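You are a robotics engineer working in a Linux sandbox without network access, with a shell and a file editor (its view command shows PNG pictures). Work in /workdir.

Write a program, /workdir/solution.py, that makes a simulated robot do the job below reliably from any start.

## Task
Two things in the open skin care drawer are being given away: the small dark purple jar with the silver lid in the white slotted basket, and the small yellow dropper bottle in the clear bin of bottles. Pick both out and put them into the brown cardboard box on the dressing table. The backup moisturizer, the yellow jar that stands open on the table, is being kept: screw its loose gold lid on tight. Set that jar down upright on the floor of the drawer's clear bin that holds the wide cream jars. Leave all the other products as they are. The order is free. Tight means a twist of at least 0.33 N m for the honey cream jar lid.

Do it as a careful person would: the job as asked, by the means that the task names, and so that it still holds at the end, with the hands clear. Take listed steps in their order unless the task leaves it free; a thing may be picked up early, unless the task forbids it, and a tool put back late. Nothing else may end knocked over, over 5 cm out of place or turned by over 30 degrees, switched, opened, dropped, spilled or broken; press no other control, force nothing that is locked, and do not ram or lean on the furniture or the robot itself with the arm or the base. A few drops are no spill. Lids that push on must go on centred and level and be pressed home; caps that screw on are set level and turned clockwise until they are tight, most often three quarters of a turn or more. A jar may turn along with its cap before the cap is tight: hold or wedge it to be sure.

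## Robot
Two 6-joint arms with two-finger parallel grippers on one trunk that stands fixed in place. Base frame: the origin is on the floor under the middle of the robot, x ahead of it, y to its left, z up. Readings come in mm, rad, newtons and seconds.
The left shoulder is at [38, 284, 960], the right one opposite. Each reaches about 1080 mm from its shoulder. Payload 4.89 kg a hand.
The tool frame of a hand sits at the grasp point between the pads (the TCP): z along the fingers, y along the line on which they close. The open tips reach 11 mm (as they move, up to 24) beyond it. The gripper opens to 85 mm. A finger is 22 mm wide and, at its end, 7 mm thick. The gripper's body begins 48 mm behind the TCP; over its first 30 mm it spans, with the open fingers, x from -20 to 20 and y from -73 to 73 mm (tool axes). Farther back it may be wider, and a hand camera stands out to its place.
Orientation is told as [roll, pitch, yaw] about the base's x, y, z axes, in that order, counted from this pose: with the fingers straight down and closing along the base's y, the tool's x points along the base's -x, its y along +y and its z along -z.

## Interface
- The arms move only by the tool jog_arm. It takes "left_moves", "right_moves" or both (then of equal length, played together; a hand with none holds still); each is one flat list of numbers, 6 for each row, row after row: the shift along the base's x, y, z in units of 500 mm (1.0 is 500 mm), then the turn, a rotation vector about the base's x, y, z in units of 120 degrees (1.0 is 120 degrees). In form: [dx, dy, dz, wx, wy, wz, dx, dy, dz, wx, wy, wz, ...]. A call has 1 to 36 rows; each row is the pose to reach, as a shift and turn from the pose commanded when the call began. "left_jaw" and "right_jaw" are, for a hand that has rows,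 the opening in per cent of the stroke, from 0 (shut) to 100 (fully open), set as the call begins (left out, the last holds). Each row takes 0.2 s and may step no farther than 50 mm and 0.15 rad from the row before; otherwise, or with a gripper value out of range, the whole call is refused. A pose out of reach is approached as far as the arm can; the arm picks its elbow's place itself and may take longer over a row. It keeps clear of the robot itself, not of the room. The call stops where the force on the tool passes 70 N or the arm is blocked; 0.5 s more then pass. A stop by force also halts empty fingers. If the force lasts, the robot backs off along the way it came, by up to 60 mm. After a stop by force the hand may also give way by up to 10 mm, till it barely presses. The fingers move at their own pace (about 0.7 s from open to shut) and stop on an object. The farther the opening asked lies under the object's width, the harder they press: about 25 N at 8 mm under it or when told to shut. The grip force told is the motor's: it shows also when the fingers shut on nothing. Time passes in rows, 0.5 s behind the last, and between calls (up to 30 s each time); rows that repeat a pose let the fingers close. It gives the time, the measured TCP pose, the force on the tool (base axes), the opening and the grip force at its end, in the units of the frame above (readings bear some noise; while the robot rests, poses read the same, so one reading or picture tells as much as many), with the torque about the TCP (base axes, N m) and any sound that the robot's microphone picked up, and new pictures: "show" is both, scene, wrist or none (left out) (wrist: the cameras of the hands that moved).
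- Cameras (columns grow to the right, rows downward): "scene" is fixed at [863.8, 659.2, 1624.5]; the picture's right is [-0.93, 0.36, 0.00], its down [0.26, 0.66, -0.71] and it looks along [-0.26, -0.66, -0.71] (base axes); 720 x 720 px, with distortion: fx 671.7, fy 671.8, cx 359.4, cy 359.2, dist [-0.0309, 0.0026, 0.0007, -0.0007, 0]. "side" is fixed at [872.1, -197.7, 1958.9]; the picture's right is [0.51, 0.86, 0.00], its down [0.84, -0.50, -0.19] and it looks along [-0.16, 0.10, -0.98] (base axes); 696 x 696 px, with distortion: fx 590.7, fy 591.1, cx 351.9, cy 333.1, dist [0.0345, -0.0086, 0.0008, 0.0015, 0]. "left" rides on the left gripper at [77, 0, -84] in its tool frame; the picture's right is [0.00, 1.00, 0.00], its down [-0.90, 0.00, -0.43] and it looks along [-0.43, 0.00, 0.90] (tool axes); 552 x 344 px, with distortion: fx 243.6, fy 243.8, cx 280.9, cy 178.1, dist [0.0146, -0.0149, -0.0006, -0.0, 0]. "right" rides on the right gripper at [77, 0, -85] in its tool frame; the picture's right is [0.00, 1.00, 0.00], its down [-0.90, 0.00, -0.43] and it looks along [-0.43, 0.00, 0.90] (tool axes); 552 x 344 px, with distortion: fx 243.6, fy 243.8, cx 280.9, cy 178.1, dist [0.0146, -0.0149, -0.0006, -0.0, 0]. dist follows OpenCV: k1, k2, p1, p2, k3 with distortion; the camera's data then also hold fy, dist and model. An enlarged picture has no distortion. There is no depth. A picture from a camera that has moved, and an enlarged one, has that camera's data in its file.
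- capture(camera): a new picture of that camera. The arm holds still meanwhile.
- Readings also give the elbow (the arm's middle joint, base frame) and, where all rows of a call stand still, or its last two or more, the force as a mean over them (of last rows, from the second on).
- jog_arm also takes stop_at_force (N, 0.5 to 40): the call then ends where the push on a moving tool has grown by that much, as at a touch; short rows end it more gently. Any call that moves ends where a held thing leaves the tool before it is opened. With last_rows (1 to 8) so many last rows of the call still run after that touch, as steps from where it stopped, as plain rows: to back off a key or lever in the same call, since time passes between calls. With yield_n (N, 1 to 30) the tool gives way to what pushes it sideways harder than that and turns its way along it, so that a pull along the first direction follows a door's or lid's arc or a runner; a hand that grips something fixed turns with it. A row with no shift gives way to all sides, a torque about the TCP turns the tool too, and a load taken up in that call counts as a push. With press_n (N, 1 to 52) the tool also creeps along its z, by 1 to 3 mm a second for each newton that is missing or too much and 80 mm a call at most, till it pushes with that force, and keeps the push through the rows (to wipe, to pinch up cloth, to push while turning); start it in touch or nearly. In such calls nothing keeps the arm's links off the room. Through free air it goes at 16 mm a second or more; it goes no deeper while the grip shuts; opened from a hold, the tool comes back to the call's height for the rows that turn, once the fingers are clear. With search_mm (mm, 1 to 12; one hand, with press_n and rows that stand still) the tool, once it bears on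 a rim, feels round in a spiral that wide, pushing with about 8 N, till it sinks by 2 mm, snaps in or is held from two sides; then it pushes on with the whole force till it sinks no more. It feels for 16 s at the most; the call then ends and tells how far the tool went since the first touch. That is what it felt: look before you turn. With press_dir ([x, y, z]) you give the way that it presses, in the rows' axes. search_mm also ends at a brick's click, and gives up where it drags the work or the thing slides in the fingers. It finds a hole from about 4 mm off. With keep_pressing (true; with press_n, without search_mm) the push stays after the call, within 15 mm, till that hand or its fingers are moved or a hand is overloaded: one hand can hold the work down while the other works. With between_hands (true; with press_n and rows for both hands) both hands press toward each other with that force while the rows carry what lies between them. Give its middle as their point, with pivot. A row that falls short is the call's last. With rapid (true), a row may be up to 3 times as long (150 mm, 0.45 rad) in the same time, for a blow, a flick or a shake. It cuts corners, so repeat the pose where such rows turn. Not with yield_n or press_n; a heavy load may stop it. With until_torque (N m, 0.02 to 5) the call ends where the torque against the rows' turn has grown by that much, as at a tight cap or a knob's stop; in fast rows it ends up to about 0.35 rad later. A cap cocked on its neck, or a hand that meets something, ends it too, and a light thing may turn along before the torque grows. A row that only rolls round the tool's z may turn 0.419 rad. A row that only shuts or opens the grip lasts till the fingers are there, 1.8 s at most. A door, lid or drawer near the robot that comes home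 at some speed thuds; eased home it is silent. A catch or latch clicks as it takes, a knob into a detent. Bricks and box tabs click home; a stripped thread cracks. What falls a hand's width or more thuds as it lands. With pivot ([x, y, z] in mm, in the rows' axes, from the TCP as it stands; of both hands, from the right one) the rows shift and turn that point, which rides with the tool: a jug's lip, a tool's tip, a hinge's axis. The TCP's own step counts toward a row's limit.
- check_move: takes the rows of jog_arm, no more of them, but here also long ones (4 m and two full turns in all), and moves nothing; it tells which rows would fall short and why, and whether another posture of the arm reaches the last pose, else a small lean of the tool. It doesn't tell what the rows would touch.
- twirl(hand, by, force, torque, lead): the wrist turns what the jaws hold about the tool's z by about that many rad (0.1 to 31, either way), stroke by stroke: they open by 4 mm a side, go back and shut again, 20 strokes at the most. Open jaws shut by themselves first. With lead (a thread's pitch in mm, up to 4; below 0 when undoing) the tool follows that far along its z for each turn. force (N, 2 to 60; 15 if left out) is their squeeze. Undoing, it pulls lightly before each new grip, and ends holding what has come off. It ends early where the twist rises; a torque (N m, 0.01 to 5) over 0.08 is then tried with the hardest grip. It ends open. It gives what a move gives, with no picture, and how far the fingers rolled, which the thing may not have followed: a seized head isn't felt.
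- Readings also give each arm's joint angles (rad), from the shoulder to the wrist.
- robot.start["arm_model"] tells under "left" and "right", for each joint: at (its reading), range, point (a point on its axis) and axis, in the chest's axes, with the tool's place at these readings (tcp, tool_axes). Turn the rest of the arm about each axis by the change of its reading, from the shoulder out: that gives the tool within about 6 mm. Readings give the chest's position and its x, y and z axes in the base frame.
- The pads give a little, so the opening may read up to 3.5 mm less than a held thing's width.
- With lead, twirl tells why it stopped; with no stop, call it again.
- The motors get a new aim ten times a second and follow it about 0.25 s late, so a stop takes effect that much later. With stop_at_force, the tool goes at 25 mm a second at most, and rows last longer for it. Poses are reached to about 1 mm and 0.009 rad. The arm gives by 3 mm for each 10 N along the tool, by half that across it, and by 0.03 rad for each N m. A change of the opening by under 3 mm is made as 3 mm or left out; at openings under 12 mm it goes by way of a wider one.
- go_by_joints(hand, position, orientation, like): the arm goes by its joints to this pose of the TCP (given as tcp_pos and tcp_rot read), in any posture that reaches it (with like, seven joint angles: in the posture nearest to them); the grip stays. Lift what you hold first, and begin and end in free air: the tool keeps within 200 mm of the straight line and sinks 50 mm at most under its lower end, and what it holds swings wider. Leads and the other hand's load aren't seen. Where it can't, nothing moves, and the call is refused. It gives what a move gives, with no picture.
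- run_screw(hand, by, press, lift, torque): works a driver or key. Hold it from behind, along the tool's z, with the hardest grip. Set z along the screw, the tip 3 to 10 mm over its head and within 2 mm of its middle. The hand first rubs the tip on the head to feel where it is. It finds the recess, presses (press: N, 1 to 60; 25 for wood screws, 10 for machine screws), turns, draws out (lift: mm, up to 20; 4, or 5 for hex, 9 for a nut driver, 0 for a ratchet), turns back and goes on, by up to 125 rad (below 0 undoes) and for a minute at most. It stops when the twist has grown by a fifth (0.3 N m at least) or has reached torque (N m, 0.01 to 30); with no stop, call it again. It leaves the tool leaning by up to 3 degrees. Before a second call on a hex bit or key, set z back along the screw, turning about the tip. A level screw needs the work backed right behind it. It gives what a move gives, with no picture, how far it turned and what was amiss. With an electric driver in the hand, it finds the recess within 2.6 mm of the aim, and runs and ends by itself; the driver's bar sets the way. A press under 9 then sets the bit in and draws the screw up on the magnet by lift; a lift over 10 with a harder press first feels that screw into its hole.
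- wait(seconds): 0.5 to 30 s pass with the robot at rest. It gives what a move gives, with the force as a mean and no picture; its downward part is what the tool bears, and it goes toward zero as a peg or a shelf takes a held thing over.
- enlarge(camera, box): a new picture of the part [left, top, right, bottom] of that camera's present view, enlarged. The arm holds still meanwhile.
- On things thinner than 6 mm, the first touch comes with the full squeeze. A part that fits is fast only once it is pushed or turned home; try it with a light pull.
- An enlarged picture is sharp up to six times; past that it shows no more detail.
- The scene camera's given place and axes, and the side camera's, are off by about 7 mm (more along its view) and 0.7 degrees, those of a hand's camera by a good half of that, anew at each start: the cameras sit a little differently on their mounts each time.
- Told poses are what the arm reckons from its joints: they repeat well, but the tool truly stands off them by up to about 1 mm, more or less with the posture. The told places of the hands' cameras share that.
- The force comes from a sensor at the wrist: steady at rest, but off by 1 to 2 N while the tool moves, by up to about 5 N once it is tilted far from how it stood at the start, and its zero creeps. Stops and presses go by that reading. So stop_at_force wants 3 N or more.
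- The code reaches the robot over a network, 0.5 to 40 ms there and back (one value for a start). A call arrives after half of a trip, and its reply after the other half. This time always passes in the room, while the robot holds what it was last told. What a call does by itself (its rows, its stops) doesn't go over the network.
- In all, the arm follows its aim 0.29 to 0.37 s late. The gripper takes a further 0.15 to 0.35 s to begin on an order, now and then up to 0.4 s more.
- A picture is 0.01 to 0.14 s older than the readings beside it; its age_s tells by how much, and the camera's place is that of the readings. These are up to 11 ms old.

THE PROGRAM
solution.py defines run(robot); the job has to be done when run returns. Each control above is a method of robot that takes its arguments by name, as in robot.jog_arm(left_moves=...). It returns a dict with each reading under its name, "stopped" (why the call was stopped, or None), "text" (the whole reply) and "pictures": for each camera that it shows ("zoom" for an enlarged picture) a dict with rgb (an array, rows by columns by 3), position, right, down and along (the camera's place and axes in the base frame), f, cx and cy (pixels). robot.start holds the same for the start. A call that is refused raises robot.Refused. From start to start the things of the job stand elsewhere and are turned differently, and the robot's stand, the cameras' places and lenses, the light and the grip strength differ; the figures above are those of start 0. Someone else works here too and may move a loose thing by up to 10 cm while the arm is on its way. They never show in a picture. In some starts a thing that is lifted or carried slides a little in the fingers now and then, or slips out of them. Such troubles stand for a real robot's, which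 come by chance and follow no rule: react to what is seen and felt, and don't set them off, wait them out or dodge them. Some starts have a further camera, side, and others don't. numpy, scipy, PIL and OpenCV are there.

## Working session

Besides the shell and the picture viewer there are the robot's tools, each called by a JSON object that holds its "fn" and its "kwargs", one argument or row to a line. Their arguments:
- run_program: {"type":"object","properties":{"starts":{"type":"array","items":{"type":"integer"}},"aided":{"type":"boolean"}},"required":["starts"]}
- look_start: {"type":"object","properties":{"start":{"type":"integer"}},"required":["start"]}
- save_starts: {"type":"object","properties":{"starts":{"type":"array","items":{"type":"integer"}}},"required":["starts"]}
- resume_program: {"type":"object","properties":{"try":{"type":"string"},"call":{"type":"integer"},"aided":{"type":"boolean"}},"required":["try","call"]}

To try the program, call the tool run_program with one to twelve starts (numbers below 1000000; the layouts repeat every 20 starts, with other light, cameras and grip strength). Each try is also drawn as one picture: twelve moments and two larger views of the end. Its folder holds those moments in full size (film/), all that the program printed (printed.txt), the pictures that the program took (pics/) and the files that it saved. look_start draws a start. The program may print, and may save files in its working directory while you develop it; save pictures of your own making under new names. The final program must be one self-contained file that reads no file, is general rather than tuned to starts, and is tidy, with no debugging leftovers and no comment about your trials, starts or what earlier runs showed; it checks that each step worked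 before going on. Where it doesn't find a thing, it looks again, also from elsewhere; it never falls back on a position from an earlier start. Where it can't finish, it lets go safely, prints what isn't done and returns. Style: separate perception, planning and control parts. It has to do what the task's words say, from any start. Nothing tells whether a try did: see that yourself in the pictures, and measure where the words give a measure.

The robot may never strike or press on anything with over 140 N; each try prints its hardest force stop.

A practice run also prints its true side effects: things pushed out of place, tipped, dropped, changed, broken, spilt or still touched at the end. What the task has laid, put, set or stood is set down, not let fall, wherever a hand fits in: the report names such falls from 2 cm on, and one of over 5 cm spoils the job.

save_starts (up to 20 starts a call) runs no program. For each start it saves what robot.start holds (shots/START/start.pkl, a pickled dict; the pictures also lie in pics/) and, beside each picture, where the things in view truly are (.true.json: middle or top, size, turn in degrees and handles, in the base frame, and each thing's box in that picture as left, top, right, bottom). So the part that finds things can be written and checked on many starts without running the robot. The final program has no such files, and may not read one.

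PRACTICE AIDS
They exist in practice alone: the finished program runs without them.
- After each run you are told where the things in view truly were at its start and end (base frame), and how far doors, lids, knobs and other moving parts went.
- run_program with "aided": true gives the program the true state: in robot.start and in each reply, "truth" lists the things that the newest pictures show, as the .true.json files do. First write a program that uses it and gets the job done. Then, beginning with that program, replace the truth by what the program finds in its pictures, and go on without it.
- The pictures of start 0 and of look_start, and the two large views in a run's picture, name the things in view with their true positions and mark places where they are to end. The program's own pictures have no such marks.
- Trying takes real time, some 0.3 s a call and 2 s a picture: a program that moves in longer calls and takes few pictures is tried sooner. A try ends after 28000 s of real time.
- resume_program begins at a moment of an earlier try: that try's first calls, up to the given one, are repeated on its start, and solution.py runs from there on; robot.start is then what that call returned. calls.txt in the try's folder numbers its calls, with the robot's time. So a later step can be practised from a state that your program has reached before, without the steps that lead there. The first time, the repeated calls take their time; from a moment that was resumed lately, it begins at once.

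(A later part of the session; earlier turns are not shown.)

View /workdir/dev/a.png

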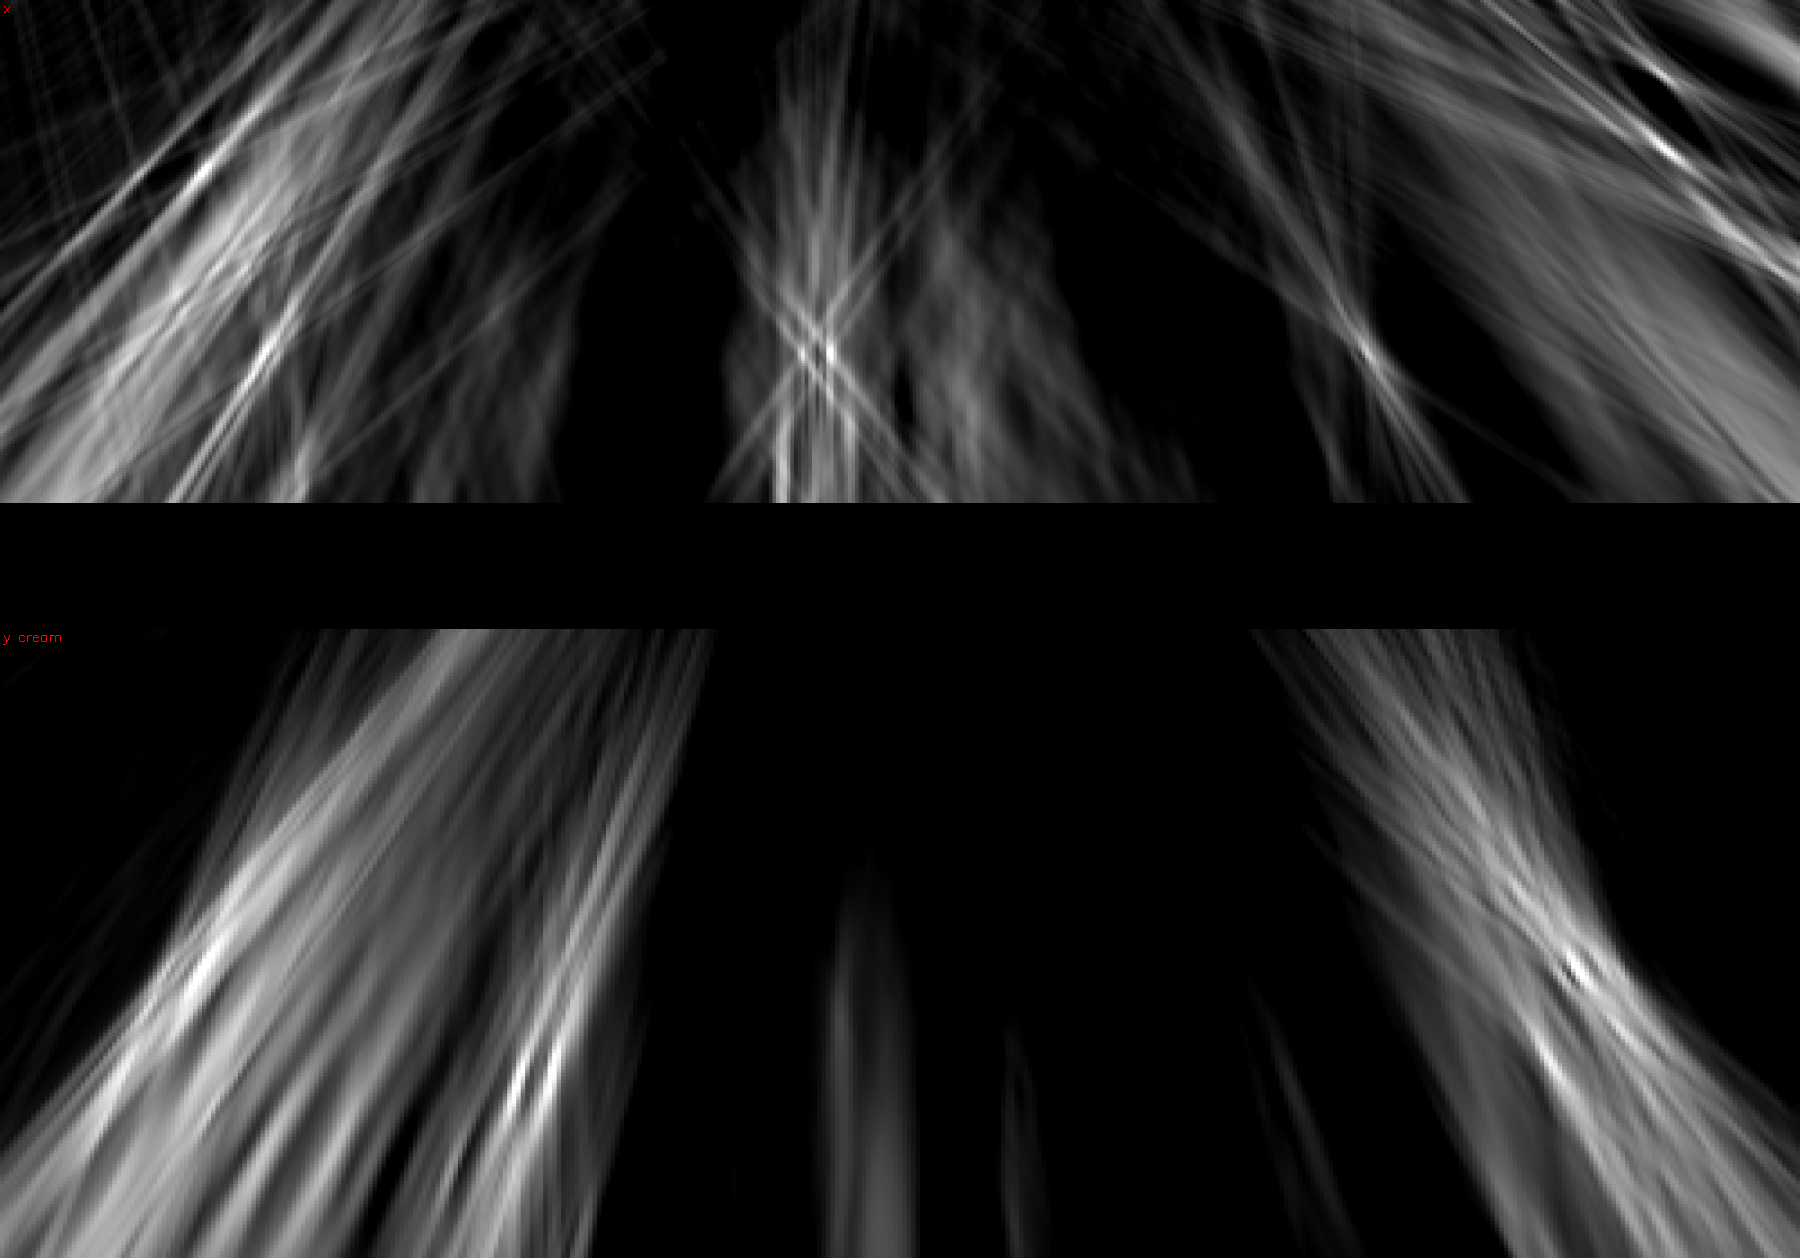

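```bash
cd /workdir && wc -l src/*.py && cat src/a_head.py src/b_see.py
```

```text
  202 src/a_head.py
  221 src/b_see.py
  328 src/c_find.py
  191 src/d_plan.py
  118 src/e_ctl.py
  304 src/f_job.py
 1364 total
"""Clears two products out of a skin care drawer into the give-away box, closes the open
jar on the table and stores it in the drawer's cream bin.

The parts, in order: geometry, perception, planning, control and the job itself.
Lengths are in mm and angles in rad, in the robot's base frame.
"""
from contextlib import suppress
from dataclasses import dataclass, replace
from typing import Callable, NamedTuple, Optional

import cv2
import numpy as np
from scipy import fft, ndimage, optimize
from scipy.spatial.transform import Rotation

# ======================================================================================
# Geometry: sizes of the furniture and the hand, poses and footprints
# ======================================================================================

TABLE_TOP = 760.0
TABLE_SPAN = (250.0, 480.0)
CLUTTER_TOP = 900.0
COUNTER_TOP = 900.0
DRAWER_FLOOR = 733.0
DRAWER_WALL = 13.0
DRAWER_WALL_TOP = 812.0
DRAWER_FRONT_TOP = 868.0
DRAWER_SIZE = (520.0, 327.0)
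DRAWER_CONTENTS_TOP = 832.0
BIN_RIM = 783.0
BIN_SIZE = (148.0, 223.0)
BOX_FLOOR = 764.0
BOX_RIM = 850.0
BOX_SIZE = (240.0, 180.0)

FULL_OPENING = 85.0
CAMERA_PLACE = np.array([77.0, 0.0, -84.0])
FINGERS_DOWN = np.diag([-1.0, 1.0, -1.0])


class Trouble(Exception):
    """A step did not work."""


def heading(angle):
    return np.array([np.cos(angle), np.sin(angle)])


def bearing(vector):
    return float(np.arctan2(vector[1], vector[0]))


def distance(a, b):
    return float(np.linalg.norm(np.subtract(a, b)))


class Pose:
    """A pose of the TCP. The yaw is not wrapped. A lean swings the fingers from straight
    down towards the yaw's heading, a roll to the left of it."""

    def __init__(self, xy, z, yaw, lean=0.0, roll=0.0):
        self.xy, self.z = np.array(xy[:2], float), float(z)
        self.yaw, self.lean, self.roll = float(yaw), float(lean), float(roll)

    @property
    def position(self):
        return np.append(self.xy, self.z)

    @property
    def rotation(self):
        turn = Rotation.from_euler("xyz", [self.roll, -self.lean, self.yaw])
        return turn.as_matrix() @ FINGERS_DOWN

    def but(self, **changes):
        return Pose(**{**vars(self), **changes})

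    def raised(self, height):
        return self.but(z=self.z + height)

    def angle_to(self, other):
        return sum(abs(vars(other)[k] - vars(self)[k]) for k in ("yaw", "lean", "roll"))

    def steps_to(self, other, stride, turn):
        """Evenly spaced poses from here on to the other one."""
        count = max(distance(self.position, other.position) / stride, self.angle_to(other) / turn)
        return [Pose(**{k: v + share * (vars(other)[k] - v) for k, v in vars(self).items()})
                for share in np.linspace(0, 1, int(count) + 2)[1:]]

    def place(self, tool_points):
        return self.position + tool_points @ self.rotation.T


class Patch:
    """A level grid of points."""

    def __init__(self, centre, half, step):
        counts = np.ceil(np.broadcast_to(half, 2) / step).astype(int)
        axes = [c + step * np.arange(-n, n + 1) for c, n in zip(centre, counts)]
        self.xy = np.stack(np.meshgrid(*axes, indexing="ij"), axis=-1)
        self.centre, self.step, self.shape = np.array(centre, float), step, self.xy.shape[:2]

    def at(self, height):
        return np.dstack([self.xy, np.full(self.shape, height)])


# A footprint tells how deep points lie inside it; outside, the depth is below zero.

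class Disc(NamedTuple):
    centre: np.ndarray
    radius: float

    def depth(self, xy):
        return self.radius - np.linalg.norm(xy - self.centre, axis=-1)


class Rectangle(NamedTuple):
    """The first of its two sizes lies along the bearing `yaw`."""
    centre: np.ndarray
    size: tuple
    yaw: float

    @classmethod
    def beyond(cls, point, yaw, size):
        """The rectangle that begins at a point and stretches away along a bearing."""
        return cls(point + size[0] / 2 * heading(yaw), size, yaw)

    def point(self, along, across=0.0):
        return self.centre + along * heading(self.yaw) + across * heading(self.yaw + np.pi / 2)

    def depth(self, xy):
        offset = xy - self.centre
        return np.minimum(self.size[0] / 2 - np.abs(offset @ heading(self.yaw)),
                          self.size[1] / 2 - np.abs(offset @ heading(self.yaw + np.pi / 2)))


class Rim(NamedTuple):
    outside: Rectangle
    thickness: float

    def depth(self, xy):
        depth = self.outside.depth(xy)
        return np.minimum(depth, self.thickness - depth)


class Area:
    """The marked points of a patch."""

    def __init__(self, patch, marked):
        self.patch = patch
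        self.depths = patch.step * (ndimage.distance_transform_edt(marked)
                                    - ndimage.distance_transform_edt(~marked))

    def depth(self, xy):
        index = np.rint((xy - self.patch.xy[0, 0]) / self.patch.step).astype(int)
        index = np.clip(index, 0, np.array(self.patch.shape) - 1)
        return self.depths[index[..., 0], index[..., 1]]


class Obstacle(NamedTuple):
    """Everything under a footprint's top."""
    footprint: object
    top: float


def cylinder_points(xy, radius, heights):
    around = xy + radius * heading(np.arange(32) * np.pi / 16).T
    return np.array([(*point, z) for z in heights for point in around])


def tip_reach(opening):
    """How far the finger tips, which swing on a linkage, reach beyond the TCP."""
    return 11 + 52 * (np.sqrt(1 - ((opening / 2 - 4.6) / 57.15) ** 2) - 0.746)


def finger_sections(opening):
    """A finger from its tip to the palm: half width, inner face, outer face, height."""
    tip, pad = tip_reach(opening), opening / 2
    return np.array([(11, pad, pad + 7, tip), (11, pad, pad + 14, tip - 7),
                     (11, pad, pad + 14, tip - 38), (14, pad, pad + 14, tip - 41),
                     (17, pad, pad + 34, tip - 53), (20, 0, max(pad + 32, 62), -50)])


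def hand_blocks(opening):
    """The fingers and the palm as convex blocks, each by its corners in the tool frame."""
    sections = finger_sections(opening)
    blocks = [[(sx * x, side * y, z) for x, inner, outer, z in part
               for y in (inner, outer) for sx in (-1, 1)]
              for part in (sections[:3], sections[3:]) for side in (-1, 1)]
    blocks.append([(x, y, -50) for x in (-20, 20) for y in (-20, 20)])
    return [np.array(block, float) for block in blocks]


def hand_points(opening):
    """Points on the fingers, the body and the camera, in the tool frame."""
    sections = finger_sections(opening)
    stations = [0, 0.5, 1, 2, 3, 3.25, 3.5, 3.75, 4, 5]
    sections = np.array([np.interp(stations, range(6), column) for column in sections.T]).T
    fingers = [(sx * x, side * y, z) for x, inner, outer, z in sections for side in (-1, 1)
               for y in np.linspace(inner, outer, 3) for sx in np.linspace(-1, 1, 5)]
    camera = CAMERA_PLACE + 16 * (np.array(list(np.ndindex(3, 3, 2))) - [1, 1, 0])
    mounts = [(x, y, -86) for x in (-50, 50) for y in (-20, 0, 20)]
    return np.vstack([fingers, camera, mounts, cylinder_points((0, 0), 40, [-78])])


# ======================================================================================
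# Perception: pictures, the cameras' calibration, and the search for outlines
# ======================================================================================

class Eye:
    """What has been learnt about one hand's camera: its seat and its colour cast."""

    def __init__(self):
        self.shift, self.turn, self.cast = np.zeros(3), np.zeros(3), np.zeros(3, np.float32)

    def calibrate(self, views):
        """Takes the grey of the room as white, and seats the camera so that rays meet."""
        greys = np.concatenate([v.levels[v.clear & (v.rgb.max(axis=2) < 245)] for v in views])
        self.cast = np.median(greys - greys[:, 1:2], axis=0)
        first, second, rays_a, rays_b = matched_rays(views)
        tools = np.array([v.tool for v in views])
        origins = np.array([v.told_origin for v in views])

        def misfit(seat):
            turns = tools @ Rotation.from_rotvec(seat[3:]).as_matrix() @ tools.transpose(0, 2, 1)
            places = origins + tools @ seat[:3]
            gap, range_a, range_b = ray_gaps(
                places[first], np.einsum("nij,nj->ni", turns[first], rays_a),
                places[second], np.einsum("nij,nj->ni", turns[second], rays_b))
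            return np.r_[gap / (0.5 + 0.002 * np.hypot(range_a, range_b)), seat / spread]

        spread, seat = np.repeat([3.0, 0.006], 3), np.zeros(6)
        for tolerance in (5.0, 2.0, 1.0):
            seat = optimize.least_squares(misfit, seat, loss="cauchy", f_scale=tolerance,
                                          x_scale=spread).x
        self.shift, self.turn = seat[:3], seat[3:]


class View:
    """One picture of a hand's camera."""

    def __init__(self, picture, eye, pose, hand):
        self.eye, self.tool, self.rgb = eye, pose.rotation, np.asarray(picture["rgb"], np.uint8)
        self.told_origin = np.array(picture["position"], float)
        self.told_axes = np.array([picture[k] for k in ("right", "down", "along")], float)
        self.focal = np.array([picture["f"], picture.get("fy", picture["f"])])
        self.middle = np.array([picture["cx"], picture["cy"]])
        self.distortion = np.array(picture.get("dist", np.zeros(5)), float)
        self.levels = np.log(self.rgb.astype(np.float32) + 8)
        hidden = np.any([self.silhouette(pose.place(block)) for block in hand], axis=0)
        self.clear = cv2.dilate(hidden.astype(np.uint8), np.ones((21, 21), np.uint8)) == 0

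    @property
    def origin(self):
        return self.told_origin + self.tool @ self.eye.shift

    @property
    def axes(self):
        turn = self.tool @ Rotation.from_rotvec(self.eye.turn).as_matrix() @ self.tool.T
        return self.told_axes @ turn.T

    def project(self, points):
        local = (points - self.origin) @ self.axes.T
        depth = np.maximum(local[..., 2], 1.0)
        x, y = local[..., 0] / depth, local[..., 1] / depth
        k1, k2, p1, p2, k3 = self.distortion
        r2 = np.minimum(x * x + y * y, 2.2)
        gain = 1 + r2 * (k1 + r2 * (k2 + r2 * k3))
        bent = np.stack([x * gain + 2 * p1 * x * y + p2 * (r2 + 2 * x * x),
                         y * gain + 2 * p2 * x * y + p1 * (r2 + 2 * y * y)], axis=-1)
        return (bent * self.focal + self.middle).astype(np.float32)

    def silhouette(self, corners):
        mask = np.zeros(self.rgb.shape[:2], np.uint8)
        cv2.fillConvexPoly(mask, cv2.convexHull(self.project(corners).astype(np.int32)), 1)
        return mask > 0

    def told_rays(self, pixels):
        matrix = np.vstack([np.c_[np.diag(self.focal), self.middle], [0, 0, 1]])
        flat = cv2.undistortPoints(np.float64(pixels)[:, None], matrix, self.distortion)[:, 0]
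        rays = np.c_[flat, np.ones(len(flat))] @ self.told_axes
        return rays / np.linalg.norm(rays, axis=1, keepdims=True)

    def sample(self, points):
        """White-balanced log colours at a grid of points, and which of them are in view."""
        pixels = self.project(points)
        levels = cv2.remap(self.levels, pixels, None, cv2.INTER_LINEAR,
                           borderMode=cv2.BORDER_REPLICATE)
        seen = cv2.remap(self.clear.astype(np.uint8), pixels, None, cv2.INTER_NEAREST)
        return levels - self.eye.cast, seen > 0


def ray_gaps(origin_a, rays_a, origin_b, rays_b):
    """How far pairs of rays miss each other, and how far along each they come closest."""
    base, normal = origin_b - origin_a, np.cross(rays_a, rays_b)
    square = np.sum(normal ** 2, axis=-1) + 1e-12
    return (np.sum(base * normal, axis=-1) / np.sqrt(square),
            np.sum(np.cross(base, rays_b) * normal, axis=-1) / square,
            np.sum(np.cross(base, rays_a) * normal, axis=-1) / square)


def matched_rays(views):
    """Pairs of rays from two views that show the same detail, with the views' numbers."""
    sift = cv2.SIFT_create(contrastThreshold=0.01, enable_precise_upscale=True)
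    features, pairs = [], []
    for view in views:
        grey = cv2.cvtColor(view.rgb, cv2.COLOR_RGB2GRAY)
        points, descriptors = sift.detectAndCompute(grey, view.clear.astype(np.uint8))
        features.append((view.told_rays([p.pt for p in points]), descriptors))
    for a in range(len(views)):
        for b in range(a):
            found = cv2.BFMatcher().knnMatch(features[a][1], features[b][1], k=2)
            found = [best for best, rival in found if best.distance < 0.8 * rival.distance]
            rays_a = features[a][0][[m.queryIdx for m in found]]
            rays_b = features[b][0][[m.trainIdx for m in found]]
            gap, range_a, range_b = ray_gaps(views[a].told_origin, rays_a,
                                             views[b].told_origin, rays_b)
            height = views[a].told_origin[2] + range_a * rays_a[:, 2]
            good = ((np.abs(gap) < 12 + 0.02 * range_a) & (np.minimum(range_a, range_b) > 130)
                    & (height > -150) & (height < COUNTER_TOP + 20)
                    & (np.sum(rays_a * rays_b, axis=1) < np.cos(0.03)))
            pairs.append((np.full(good.sum(), a), np.full(good.sum(), b),
                          rays_a[good], rays_b[good]))
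    return [np.concatenate(column) for column in zip(*pairs)]


def hue_and_chroma(levels):
    """Hue in degrees (0 lemon, 45 brown, 90 magenta red, 180 blue) and its strength."""
    red, blue = levels[..., 0] - levels[..., 1], levels[..., 2] - levels[..., 1]
    return np.degrees(np.arctan2(red, -blue)), np.hypot(red, blue)


def colour(hues, chromas):
    def test(levels):
        hue, chroma = hue_and_chroma(levels)
        return ((hue >= hues[0]) & (hue <= hues[1])
                & (chroma >= chromas[0]) & (chroma <= chromas[1]))
    return test


GREY = colour((-180, 180), (0.0, 0.12))
YELLOW = colour((-15, 31), (0.12, 9.0))
AMBER = colour((5, 33), (0.42, 9.0))
CARDBOARD = colour((32, 50), (0.28, 0.8))
WOOD = colour((38, 66), (0.12, 0.36))
PURPLE = colour((135, 180), (0.11, 9.0))


def coverage(views, patch, height, test):
    """For each point of a level patch: the views that show a colour there, and that see it."""
    hits, count = np.zeros(patch.shape), np.zeros(patch.shape)
    for view in views:
        levels, seen = view.sample(patch.at(height))
        hits += seen & test(cv2.GaussianBlur(levels, (0, 0), 0.8))
        count += seen
    return hits, count


def edge_field(views, patch, height):
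    """The edges at one height on which the views agree, as squared complex normals."""
    total, count = np.zeros(patch.shape, np.complex64), np.zeros(patch.shape, np.float32)
    points = patch.at(height)
    for view in views:
        levels, seen = view.sample(points)
        seen = cv2.erode(seen.astype(np.uint8), np.ones((5, 5), np.uint8))
        levels = cv2.GaussianBlur(levels, (0, 0), 0.7)
        slope = cv2.Sobel(levels, cv2.CV_32F, 0, 1) + 1j * cv2.Sobel(levels, cv2.CV_32F, 1, 0)
        edges = (slope * slope).sum(axis=2) / 192
        strength = np.abs(edges)
        around = cv2.GaussianBlur(strength, (0, 0), max(2.5, 2.0 / patch.step))
        total += seen * edges / (strength + 0.7 * around + 1e-4 * min(patch.step, 1.0))
        count += seen
    return total / np.maximum(count + 0.25, 1.25) * 1.25


def circle(radius):
    """An outline: its points and their normals, as complex numbers."""
    normals = np.exp(2j * np.pi * np.arange(240) / 240)
    return radius * normals, normals


def stroke(start, end):
    points = np.linspace(start, end, int(2 * abs(end - start)) + 2)
    return points, np.full(len(points), 1j * (end - start) / abs(end - start))


def joined(outlines, yaw=0.0):
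    return tuple(np.concatenate(column) * np.exp(1j * yaw) for column in zip(*outlines))


def frame(size, yaw, corner=0.0):
    """The straight sides of a rectangle with rounded corners."""
    x, y = size[0] / 2, size[1] / 2
    return joined([stroke(s * x - 1j * (y - corner), s * x + 1j * (y - corner)) for s in (-1, 1)]
                  + [stroke(corner - x + 1j * s * y, x - corner + 1j * s * y) for s in (-1, 1)],
                  yaw)


def outline_scores(views, patch, heights, outlines):
    """How well each outline, centred on each point of the patch at each height, lies on edges."""
    extent = np.max([[np.abs(p.real).max(), np.abs(p.imag).max()] for p, _ in outlines], axis=0)
    border = np.ceil(extent / patch.step).astype(int) + 3
    wide = Patch(patch.centre, (np.array(patch.shape) // 2 + border - 0.5) * patch.step,
                 patch.step)
    shape = [fft.next_fast_len(n) for n in wide.shape]
    kernels = []
    for points, normals in outlines:
        kernel, cells = np.zeros(shape, np.complex64), points / patch.step
        rows, columns = np.floor(cells.real).astype(int), np.floor(cells.imag).astype(int)
        for i, j in np.ndindex(2, 2):
            share = (1 - abs(rows + i - cells.real)) * (1 - abs(columns + j - cells.imag))
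            np.add.at(kernel, (rows + i, columns + j), share * normals ** 2 / len(points))
        kernels.append(np.conj(fft.fft2(kernel)))
    inner = tuple(slice(b, b + n) for b, n in zip(border, patch.shape))
    scores = np.empty((len(heights), len(outlines), *patch.shape), np.float32)
    for h, height in enumerate(heights):
        spectrum = fft.fft2(edge_field(views, wide, height), shape)
        for k, kernel in enumerate(kernels):
            scores[h, k] = fft.ifft2(spectrum * kernel).real[inner]
    return scores


def peak(scores):
    return np.unravel_index(np.argmax(scores), scores.shape)
```

```bash
cd /workdir && cat src/c_find.py
```

```text
# ======================================================================================
# Perception: the products
# ======================================================================================

class Product(NamedTuple):
    """A round product. Heights count from its foot."""
    name: str
    radius: float
    height: float
    rings: tuple            # radius and height of the round edges that it shows from above
    least_score: float      # how clearly those edges have to show
    tint: Callable          # its colour
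    tint_share: float       # how much of its silhouette has that colour at least
    grip_width: float
    grip_height: float      # where the finger tips go
    perches: tuple = ()     # raised levels on which its foot may also rest
    lying_area: float = 0   # the area of its colour when it lies on its side


OPEN_JAR = Product("open jar", 31, 40, ((25, 37), (30.5, 28)), 0.3, YELLOW, 0.3, 62, 14)
LID = Product("gold lid", 31, 12, ((30.5, 11), (31, 1)), 0.25, YELLOW, 0.4, 62, 2, (794, 798))
CLOSED_JAR = Product("closed jar", 31, 44, ((30.5, 42), (31, 32)), 0.25, YELLOW, 0.4, 62, 22)
PURPLE_JAR = Product("purple jar", 21, 45, ((21, 44),), 0.25, PURPLE, 0.0, 42, 28,
                     tuple(range(736, 772, 3)), 1000)
BOTTLE = Product("yellow dropper bottle", 19, 72, ((19, 30), (10.5, 58), (5.5, 67)), 0.15,
                 AMBER, 0.2, 21, 46, (), 2000)
LID_SEAT = 34.0


@dataclass(frozen=True)
class Sighting:
    """Where a product is. One that has fallen over can be gripped along one bearing only."""
    product: Product
    xy: np.ndarray
    foot: float
    across: Optional[float] = None

    @property
    def standing(self):
        return self.across is None

    @property
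    def top(self):
        return self.foot + (self.product.height if self.standing else 2 * self.product.radius + 4)

    @property
    def radius(self):
        return self.product.radius if self.standing else 0.65 * self.product.height

    @property
    def grip_width(self):
        return self.product.grip_width if self.standing else 2 * self.product.radius

    @property
    def tip_height(self):
        return self.foot + (self.product.grip_height if self.standing else 7)

    @property
    def points(self):
        return cylinder_points(self.xy, self.radius, (self.foot, self.top))

    @property
    def obstacle(self):
        return Obstacle(Disc(self.xy, self.radius), self.top)


def ring_scores(product, views, patch, feet):
    """How well the product's rings show if it stands at each foot height and patch point."""
    return np.mean([outline_scores(views, patch, np.add(feet, height), [circle(radius)])[:, 0]
                    for radius, height in product.rings], axis=0)


def tint_share(sighting, views):
    """The largest share of the silhouette that has the product's colour in any view."""
    shares = [0.0]
    for view in views:
        inside = view.silhouette(sighting.points) & view.clear
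        if inside.sum() > 100:
            shares.append(sighting.product.tint(view.levels[inside] - view.eye.cast).mean())
    return max(shares)


def find_standing(product, views, patch, floors):
    """The best match of a standing product; `floors` is what each patch point stands on."""
    candidates = []
    for floor in np.unique(floors[floors > 0]):
        feet = [floor] + [level for level in product.perches if level > floor]
        scores = ring_scores(product, views, patch, feet) * (floors == floor)
        for _ in range(4):
            h, i, j = peak(scores)
            if scores[h, i, j] < 0.6 * product.least_score:
                break
            candidates.append(Sighting(product, patch.xy[i, j], feet[h]))
            scores[:, Disc(patch.xy[i, j], 15).depth(patch.xy) > 0] = 0
    best, best_score = None, 0.0
    for rough in candidates:
        share = tint_share(rough, views)
        if share >= product.tint_share:
            fine, feet = Patch(rough.xy, 4, 0.5), rough.foot + np.arange(-4, 5)
            scores = ring_scores(product, views, fine, feet)
            h, i, j = peak(scores)
            score = scores[h, i, j] + min(2 * share, 0.1)
            if scores[h, i, j] >= product.least_score and score > best_score:
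                foot = rough.foot if rough.foot in floors else feet[h]
                best, best_score = Sighting(product, fine.xy[i, j], foot), score
    return best


def find_fallen(product, views, patch, floors):
    """A product that no longer stands, from the blot of its colour."""
    hits, count = coverage(views, patch, TABLE_TOP + product.radius, product.tint)
    blots, _ = ndimage.label(ndimage.binary_opening((hits > 0.6 * count) & (floors > 0),
                                                    iterations=2))
    areas = np.bincount(blots.ravel())[1:] * patch.step ** 2
    if len(areas) == 0 or not 0.55 < areas.max() / product.lying_area < 1.8:
        return None
    blot = blots == 1 + np.argmax(areas)
    spreads, axes = np.linalg.eigh(np.cov(patch.xy[blot].T))
    slender = product.height > 3 * product.radius
    if slender and spreads[1] < 2.2 * spreads[0]:
        return None
    return Sighting(product, patch.xy[blot].mean(axis=0), floors[blot].max(),
                    bearing(axes[:, 0 if slender else 1]))


def find_product(product, views, patch, floors):
    fallen = find_fallen(product, views, patch, floors) if product.lying_area else None
    return fallen or find_standing(product, views, patch, floors)


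def still_there(sighting, view):
    """Whether one more picture shows a standing product where it was seen."""
    patch = Patch(sighting.xy, 3, 1.0)
    scores = ring_scores(sighting.product, [view], patch, [sighting.foot])
    return scores.max() > 0.6 * sighting.product.least_score


# ======================================================================================
# Perception: the furniture
# ======================================================================================

def best_outline(views, patch, heights, outline_at, yaws):
    """The score, place and yaw of the best match of an outline that may be turned."""
    scores = outline_scores(views, patch, heights, [outline_at(yaw) for yaw in yaws])
    h, k, i, j = peak(scores)
    return scores[h, k, i, j], patch.xy[i, j], yaws[k]


def find_table(views, things):
    """The table top, as all that lies behind its front edge, which runs before the things."""
    middle = (things[:, 0].min() - 160, things[:, 1].mean())
    score, point, yaw = best_outline(
        views, Patch(middle, (140, 1), 1.5), [TABLE_TOP],
        lambda yaw: joined([stroke(-280j, 280j)], yaw), np.arange(-0.12, 0.121, 0.01))
    return Rectangle.beyond(point, yaw, (600, 2400)) if score > 0.25 else None


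def find_bare_top(views, patch, table):
    """The points of the table where some view shows a wide stretch of plain stone."""
    bare = np.zeros(patch.shape, bool)
    for view in views:
        levels, seen = view.sample(patch.at(TABLE_TOP))
        levels = cv2.GaussianBlur(levels, (0, 0), 0.8)
        slope = np.sqrt(np.mean(cv2.Sobel(levels, cv2.CV_32F, 0, 1) ** 2
                                + cv2.Sobel(levels, cv2.CV_32F, 1, 0) ** 2, axis=2))
        busy = np.maximum(slope / (8 * patch.step), 0.1 * hue_and_chroma(levels)[1])
        plain = seen & (ndimage.maximum_filter(busy, 5) < 0.018) & (table.depth(patch.xy) > 0)
        stretches, _ = ndimage.label(ndimage.binary_opening(plain, iterations=3))
        areas = np.bincount(stretches.ravel()) * patch.step ** 2
        bare |= (stretches > 0) & (areas[stretches] > 9000)
    return ndimage.binary_closing(bare, iterations=6)


def find_box(views, patch):
    """The cardboard box, by its rim."""
    hits, count = coverage(views, patch, BOX_RIM, CARDBOARD)
    brown = ndimage.uniform_filter(hits / np.maximum(count, 1), int(120 / patch.step)) > 0.4
    if not brown.any():
        return None
    inside = patch.xy[brown]
    rough = Patch(inside.mean(axis=0), np.ptp(inside, axis=0) / 2 + 20, 2.5)
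    rim, heights = np.subtract(BOX_SIZE, 3), [BOX_RIM - 1]
    _, centre, yaw = best_outline(views, rough, heights, lambda yaw: frame(rim, yaw),
                                  np.arange(0, np.pi, 0.04))
    score, centre, yaw = best_outline(views, Patch(centre, 8, 1.0), heights,
                                      lambda yaw: frame(rim, yaw), yaw + np.linspace(-0.04, 0.04, 9))
    return Rectangle(centre, BOX_SIZE, yaw) if score > 0.3 else None


def find_bins(views, patch, yaws):
    """The drawer's two clear bins, which stand one behind the other."""
    def rims(yaw):
        points, normals = frame(np.subtract(BIN_SIZE, 2), 0.0, corner=14)
        return joined([(points + side * (BIN_SIZE[0] + 2) / 2, normals) for side in (-1, 1)], yaw)

    score, centre, yaw = best_outline(views, patch, [BIN_RIM], rims, yaws)
    pair = Rectangle(centre, BIN_SIZE, yaw)
    bins = [pair._replace(centre=pair.point(side * (BIN_SIZE[0] + 2) / 2)) for side in (-1, 1)]
    return bins if score > 0.15 else None


def find_drawer(views, bins):
    """The drawer's outside: its side walls enclose the bins, and its front stands before them."""
    yaw, width = bins[0].yaw, DRAWER_SIZE[1]
    middle = (bins[0].centre + bins[1].centre) / 2
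    walls = [stroke(-130 + 1j * side * y, 130 + 1j * side * y)
             for side in (-1, 1) for y in (width / 2, width / 2 - DRAWER_WALL)]
    play = (width - BIN_SIZE[1]) / 2 - DRAWER_WALL
    _, centre, _ = best_outline(views, Patch(middle, (1, play), 1.0), [DRAWER_WALL_TOP],
                                lambda yaw: joined(walls, yaw), [yaw])
    return Rectangle.beyond(centre - (BIN_SIZE[0] + 20) * heading(yaw), yaw, DRAWER_SIZE)


def find_counter(views, drawer, bins):
    """The counter that the drawer runs under."""
    nearest = (bins[1].centre - drawer.centre) @ heading(drawer.yaw) + BIN_SIZE[0] / 2
    _, point, _ = best_outline(
        views, Patch(drawer.point(nearest + 60), (50, 1), 1.0), [COUNTER_TOP],
        lambda yaw: joined([stroke(-140j, 140j)], yaw), [drawer.yaw])
    return Rectangle.beyond(point, drawer.yaw, (600, DRAWER_SIZE[1] + 60))


def find_round_tops(views, patch):
    """The round lids, caps and shoulders of whatever stands in a patch of the drawer."""
    heights, radii = DRAWER_FLOOR + np.arange(15, 105, 2.0), np.arange(9.0, 34.0, 1.5)
    scores = outline_scores(views, patch, heights, [circle(radius) for radius in radii])
    best = scores.max(axis=1)
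    peaks = np.argwhere((best > 0.3) & (best == ndimage.maximum_filter(best, (9, 15, 15))))
    discs = [Disc(patch.xy[i, j], radii[np.argmax(scores[h, :, i, j])] + 1) for h, i, j in peaks]
    return [Obstacle(disc, heights[h] + 2) for disc, (h, _, _) in zip(discs, peaks)]


@dataclass
class Place:
    """Somewhere to set things down."""
    footprint: object
    floor: float

    def spots(self, product):
        grid = Patch(self.footprint.centre, 120, 3.0).xy
        return grid[self.footprint.depth(grid) >= product.radius]

    def holds(self, sighting):
        return (self.footprint.depth(sighting.xy) > sighting.product.radius - 10
                and sighting.foot < self.floor + 10)


@dataclass
class Site:
    """What is known of the room."""
    table: Rectangle
    bare: Area
    clutter: Area
    box: Place
    drawer: Rectangle
    cream_bin: Place
    fixtures: list
    seen: dict

    def obstacles(self, without=None):
        box = Obstacle(Rim(self.box.footprint, 4), BOX_RIM)
        products = [s.obstacle for product, s in self.seen.items() if product is not without]
        return [*self.fixtures, Obstacle(self.clutter, CLUTTER_TOP), box, *products]

    def skyline(self, without=None):
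        """The obstacles for travelling, with the drawer taken as full to its tallest bottle."""
        return self.obstacles(without) + [Obstacle(self.drawer, DRAWER_CONTENTS_TOP)]

    def floors(self, xy):
        """The level on which a product would stand at each point; zero where it cannot."""
        on_table = (self.table.depth(xy) > -20) & (self.clutter.depth(xy) < 8)
        return np.select([self.box.footprint.depth(xy) > 0, self.drawer.depth(xy) > 0, on_table],
                         [BOX_FLOOR, DRAWER_FLOOR, TABLE_TOP])

    def find(self, product, views, patch):
        return find_product(product, views, patch, self.floors(patch.xy))


def read_table(views, middle):
    """The table, its bare top, the box and the open jar with its lid, or None if one lacks."""
    patch = Patch(middle, TABLE_SPAN, 2.0)
    box, floors = find_box(views, patch), np.full(patch.shape, TABLE_TOP)
    seen = {product: find_product(product, views, patch, floors) for product in (OPEN_JAR, LID)}
    if box is None or None in seen.values():
        return None
    table = find_table(views, np.array([box.centre - [60, 0], *(s.xy for s in seen.values())]))
    if table is None:
        return None
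    bare = find_bare_top(views, patch, table)
    for sighting in seen.values():
        bare |= Disc(sighting.xy, sighting.radius + 22).depth(patch.xy) > 0
    return table, Area(patch, bare | (box.depth(patch.xy) > -20)), box, seen


def read_drawer(views, bins):
    """The drawer, its cream bin, what is in the way there and the two products to give away."""
    drawer = find_drawer(views, bins)
    patch = Patch(drawer.point(-60), (200, DRAWER_SIZE[1] / 2), 1.5)
    tops = find_round_tops(views, patch)
    bottle_bin, cream_bin = sorted(bins, key=lambda rim: sum(
        disc.radius > 25 and rim.depth(disc.centre) > 0 for disc, _ in tops))
    beside_bins = np.maximum(bottle_bin.depth(patch.xy), cream_bin.depth(patch.xy)) < 0
    areas = {PURPLE_JAR: beside_bins, BOTTLE: bottle_bin.depth(patch.xy) > 0}
    seen = {product: find_standing(product, views, patch, DRAWER_FLOOR * area)
            for product, area in areas.items()}
    if None in seen.values():
        return None
    front = Rectangle.beyond(drawer.point(-DRAWER_SIZE[0] / 2), drawer.yaw + np.pi,
                             (20, DRAWER_SIZE[1] + 60))
    fixtures = [Obstacle(Rim(drawer, DRAWER_WALL), DRAWER_WALL_TOP),
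                Obstacle(front, DRAWER_FRONT_TOP),
                Obstacle(find_counter(views, drawer, bins), COUNTER_TOP)]
    fixtures += [Obstacle(Rim(rim, 5), BIN_RIM) for rim in bins]
    fixtures += [top for top in tops
                 if all(distance(top.footprint.centre, s.xy) > 14 for s in seen.values())]
    return drawer, cream_bin, fixtures, seen


def assemble_site(on_table, in_drawer):
    table, bare, box, table_products = on_table
    drawer, cream_bin, fixtures, drawer_products = in_drawer
    xy = bare.patch.xy
    clutter = (bare.depths < 0) & (table.depth(xy) > 25) & (drawer.depth(xy) < -45)
    return Site(table, bare, Area(bare.patch, ndimage.binary_opening(clutter, iterations=3)),
                Place(box, BOX_FLOOR), drawer, Place(cream_bin, DRAWER_FLOOR), fixtures,
                {**table_products, **drawer_products})
```

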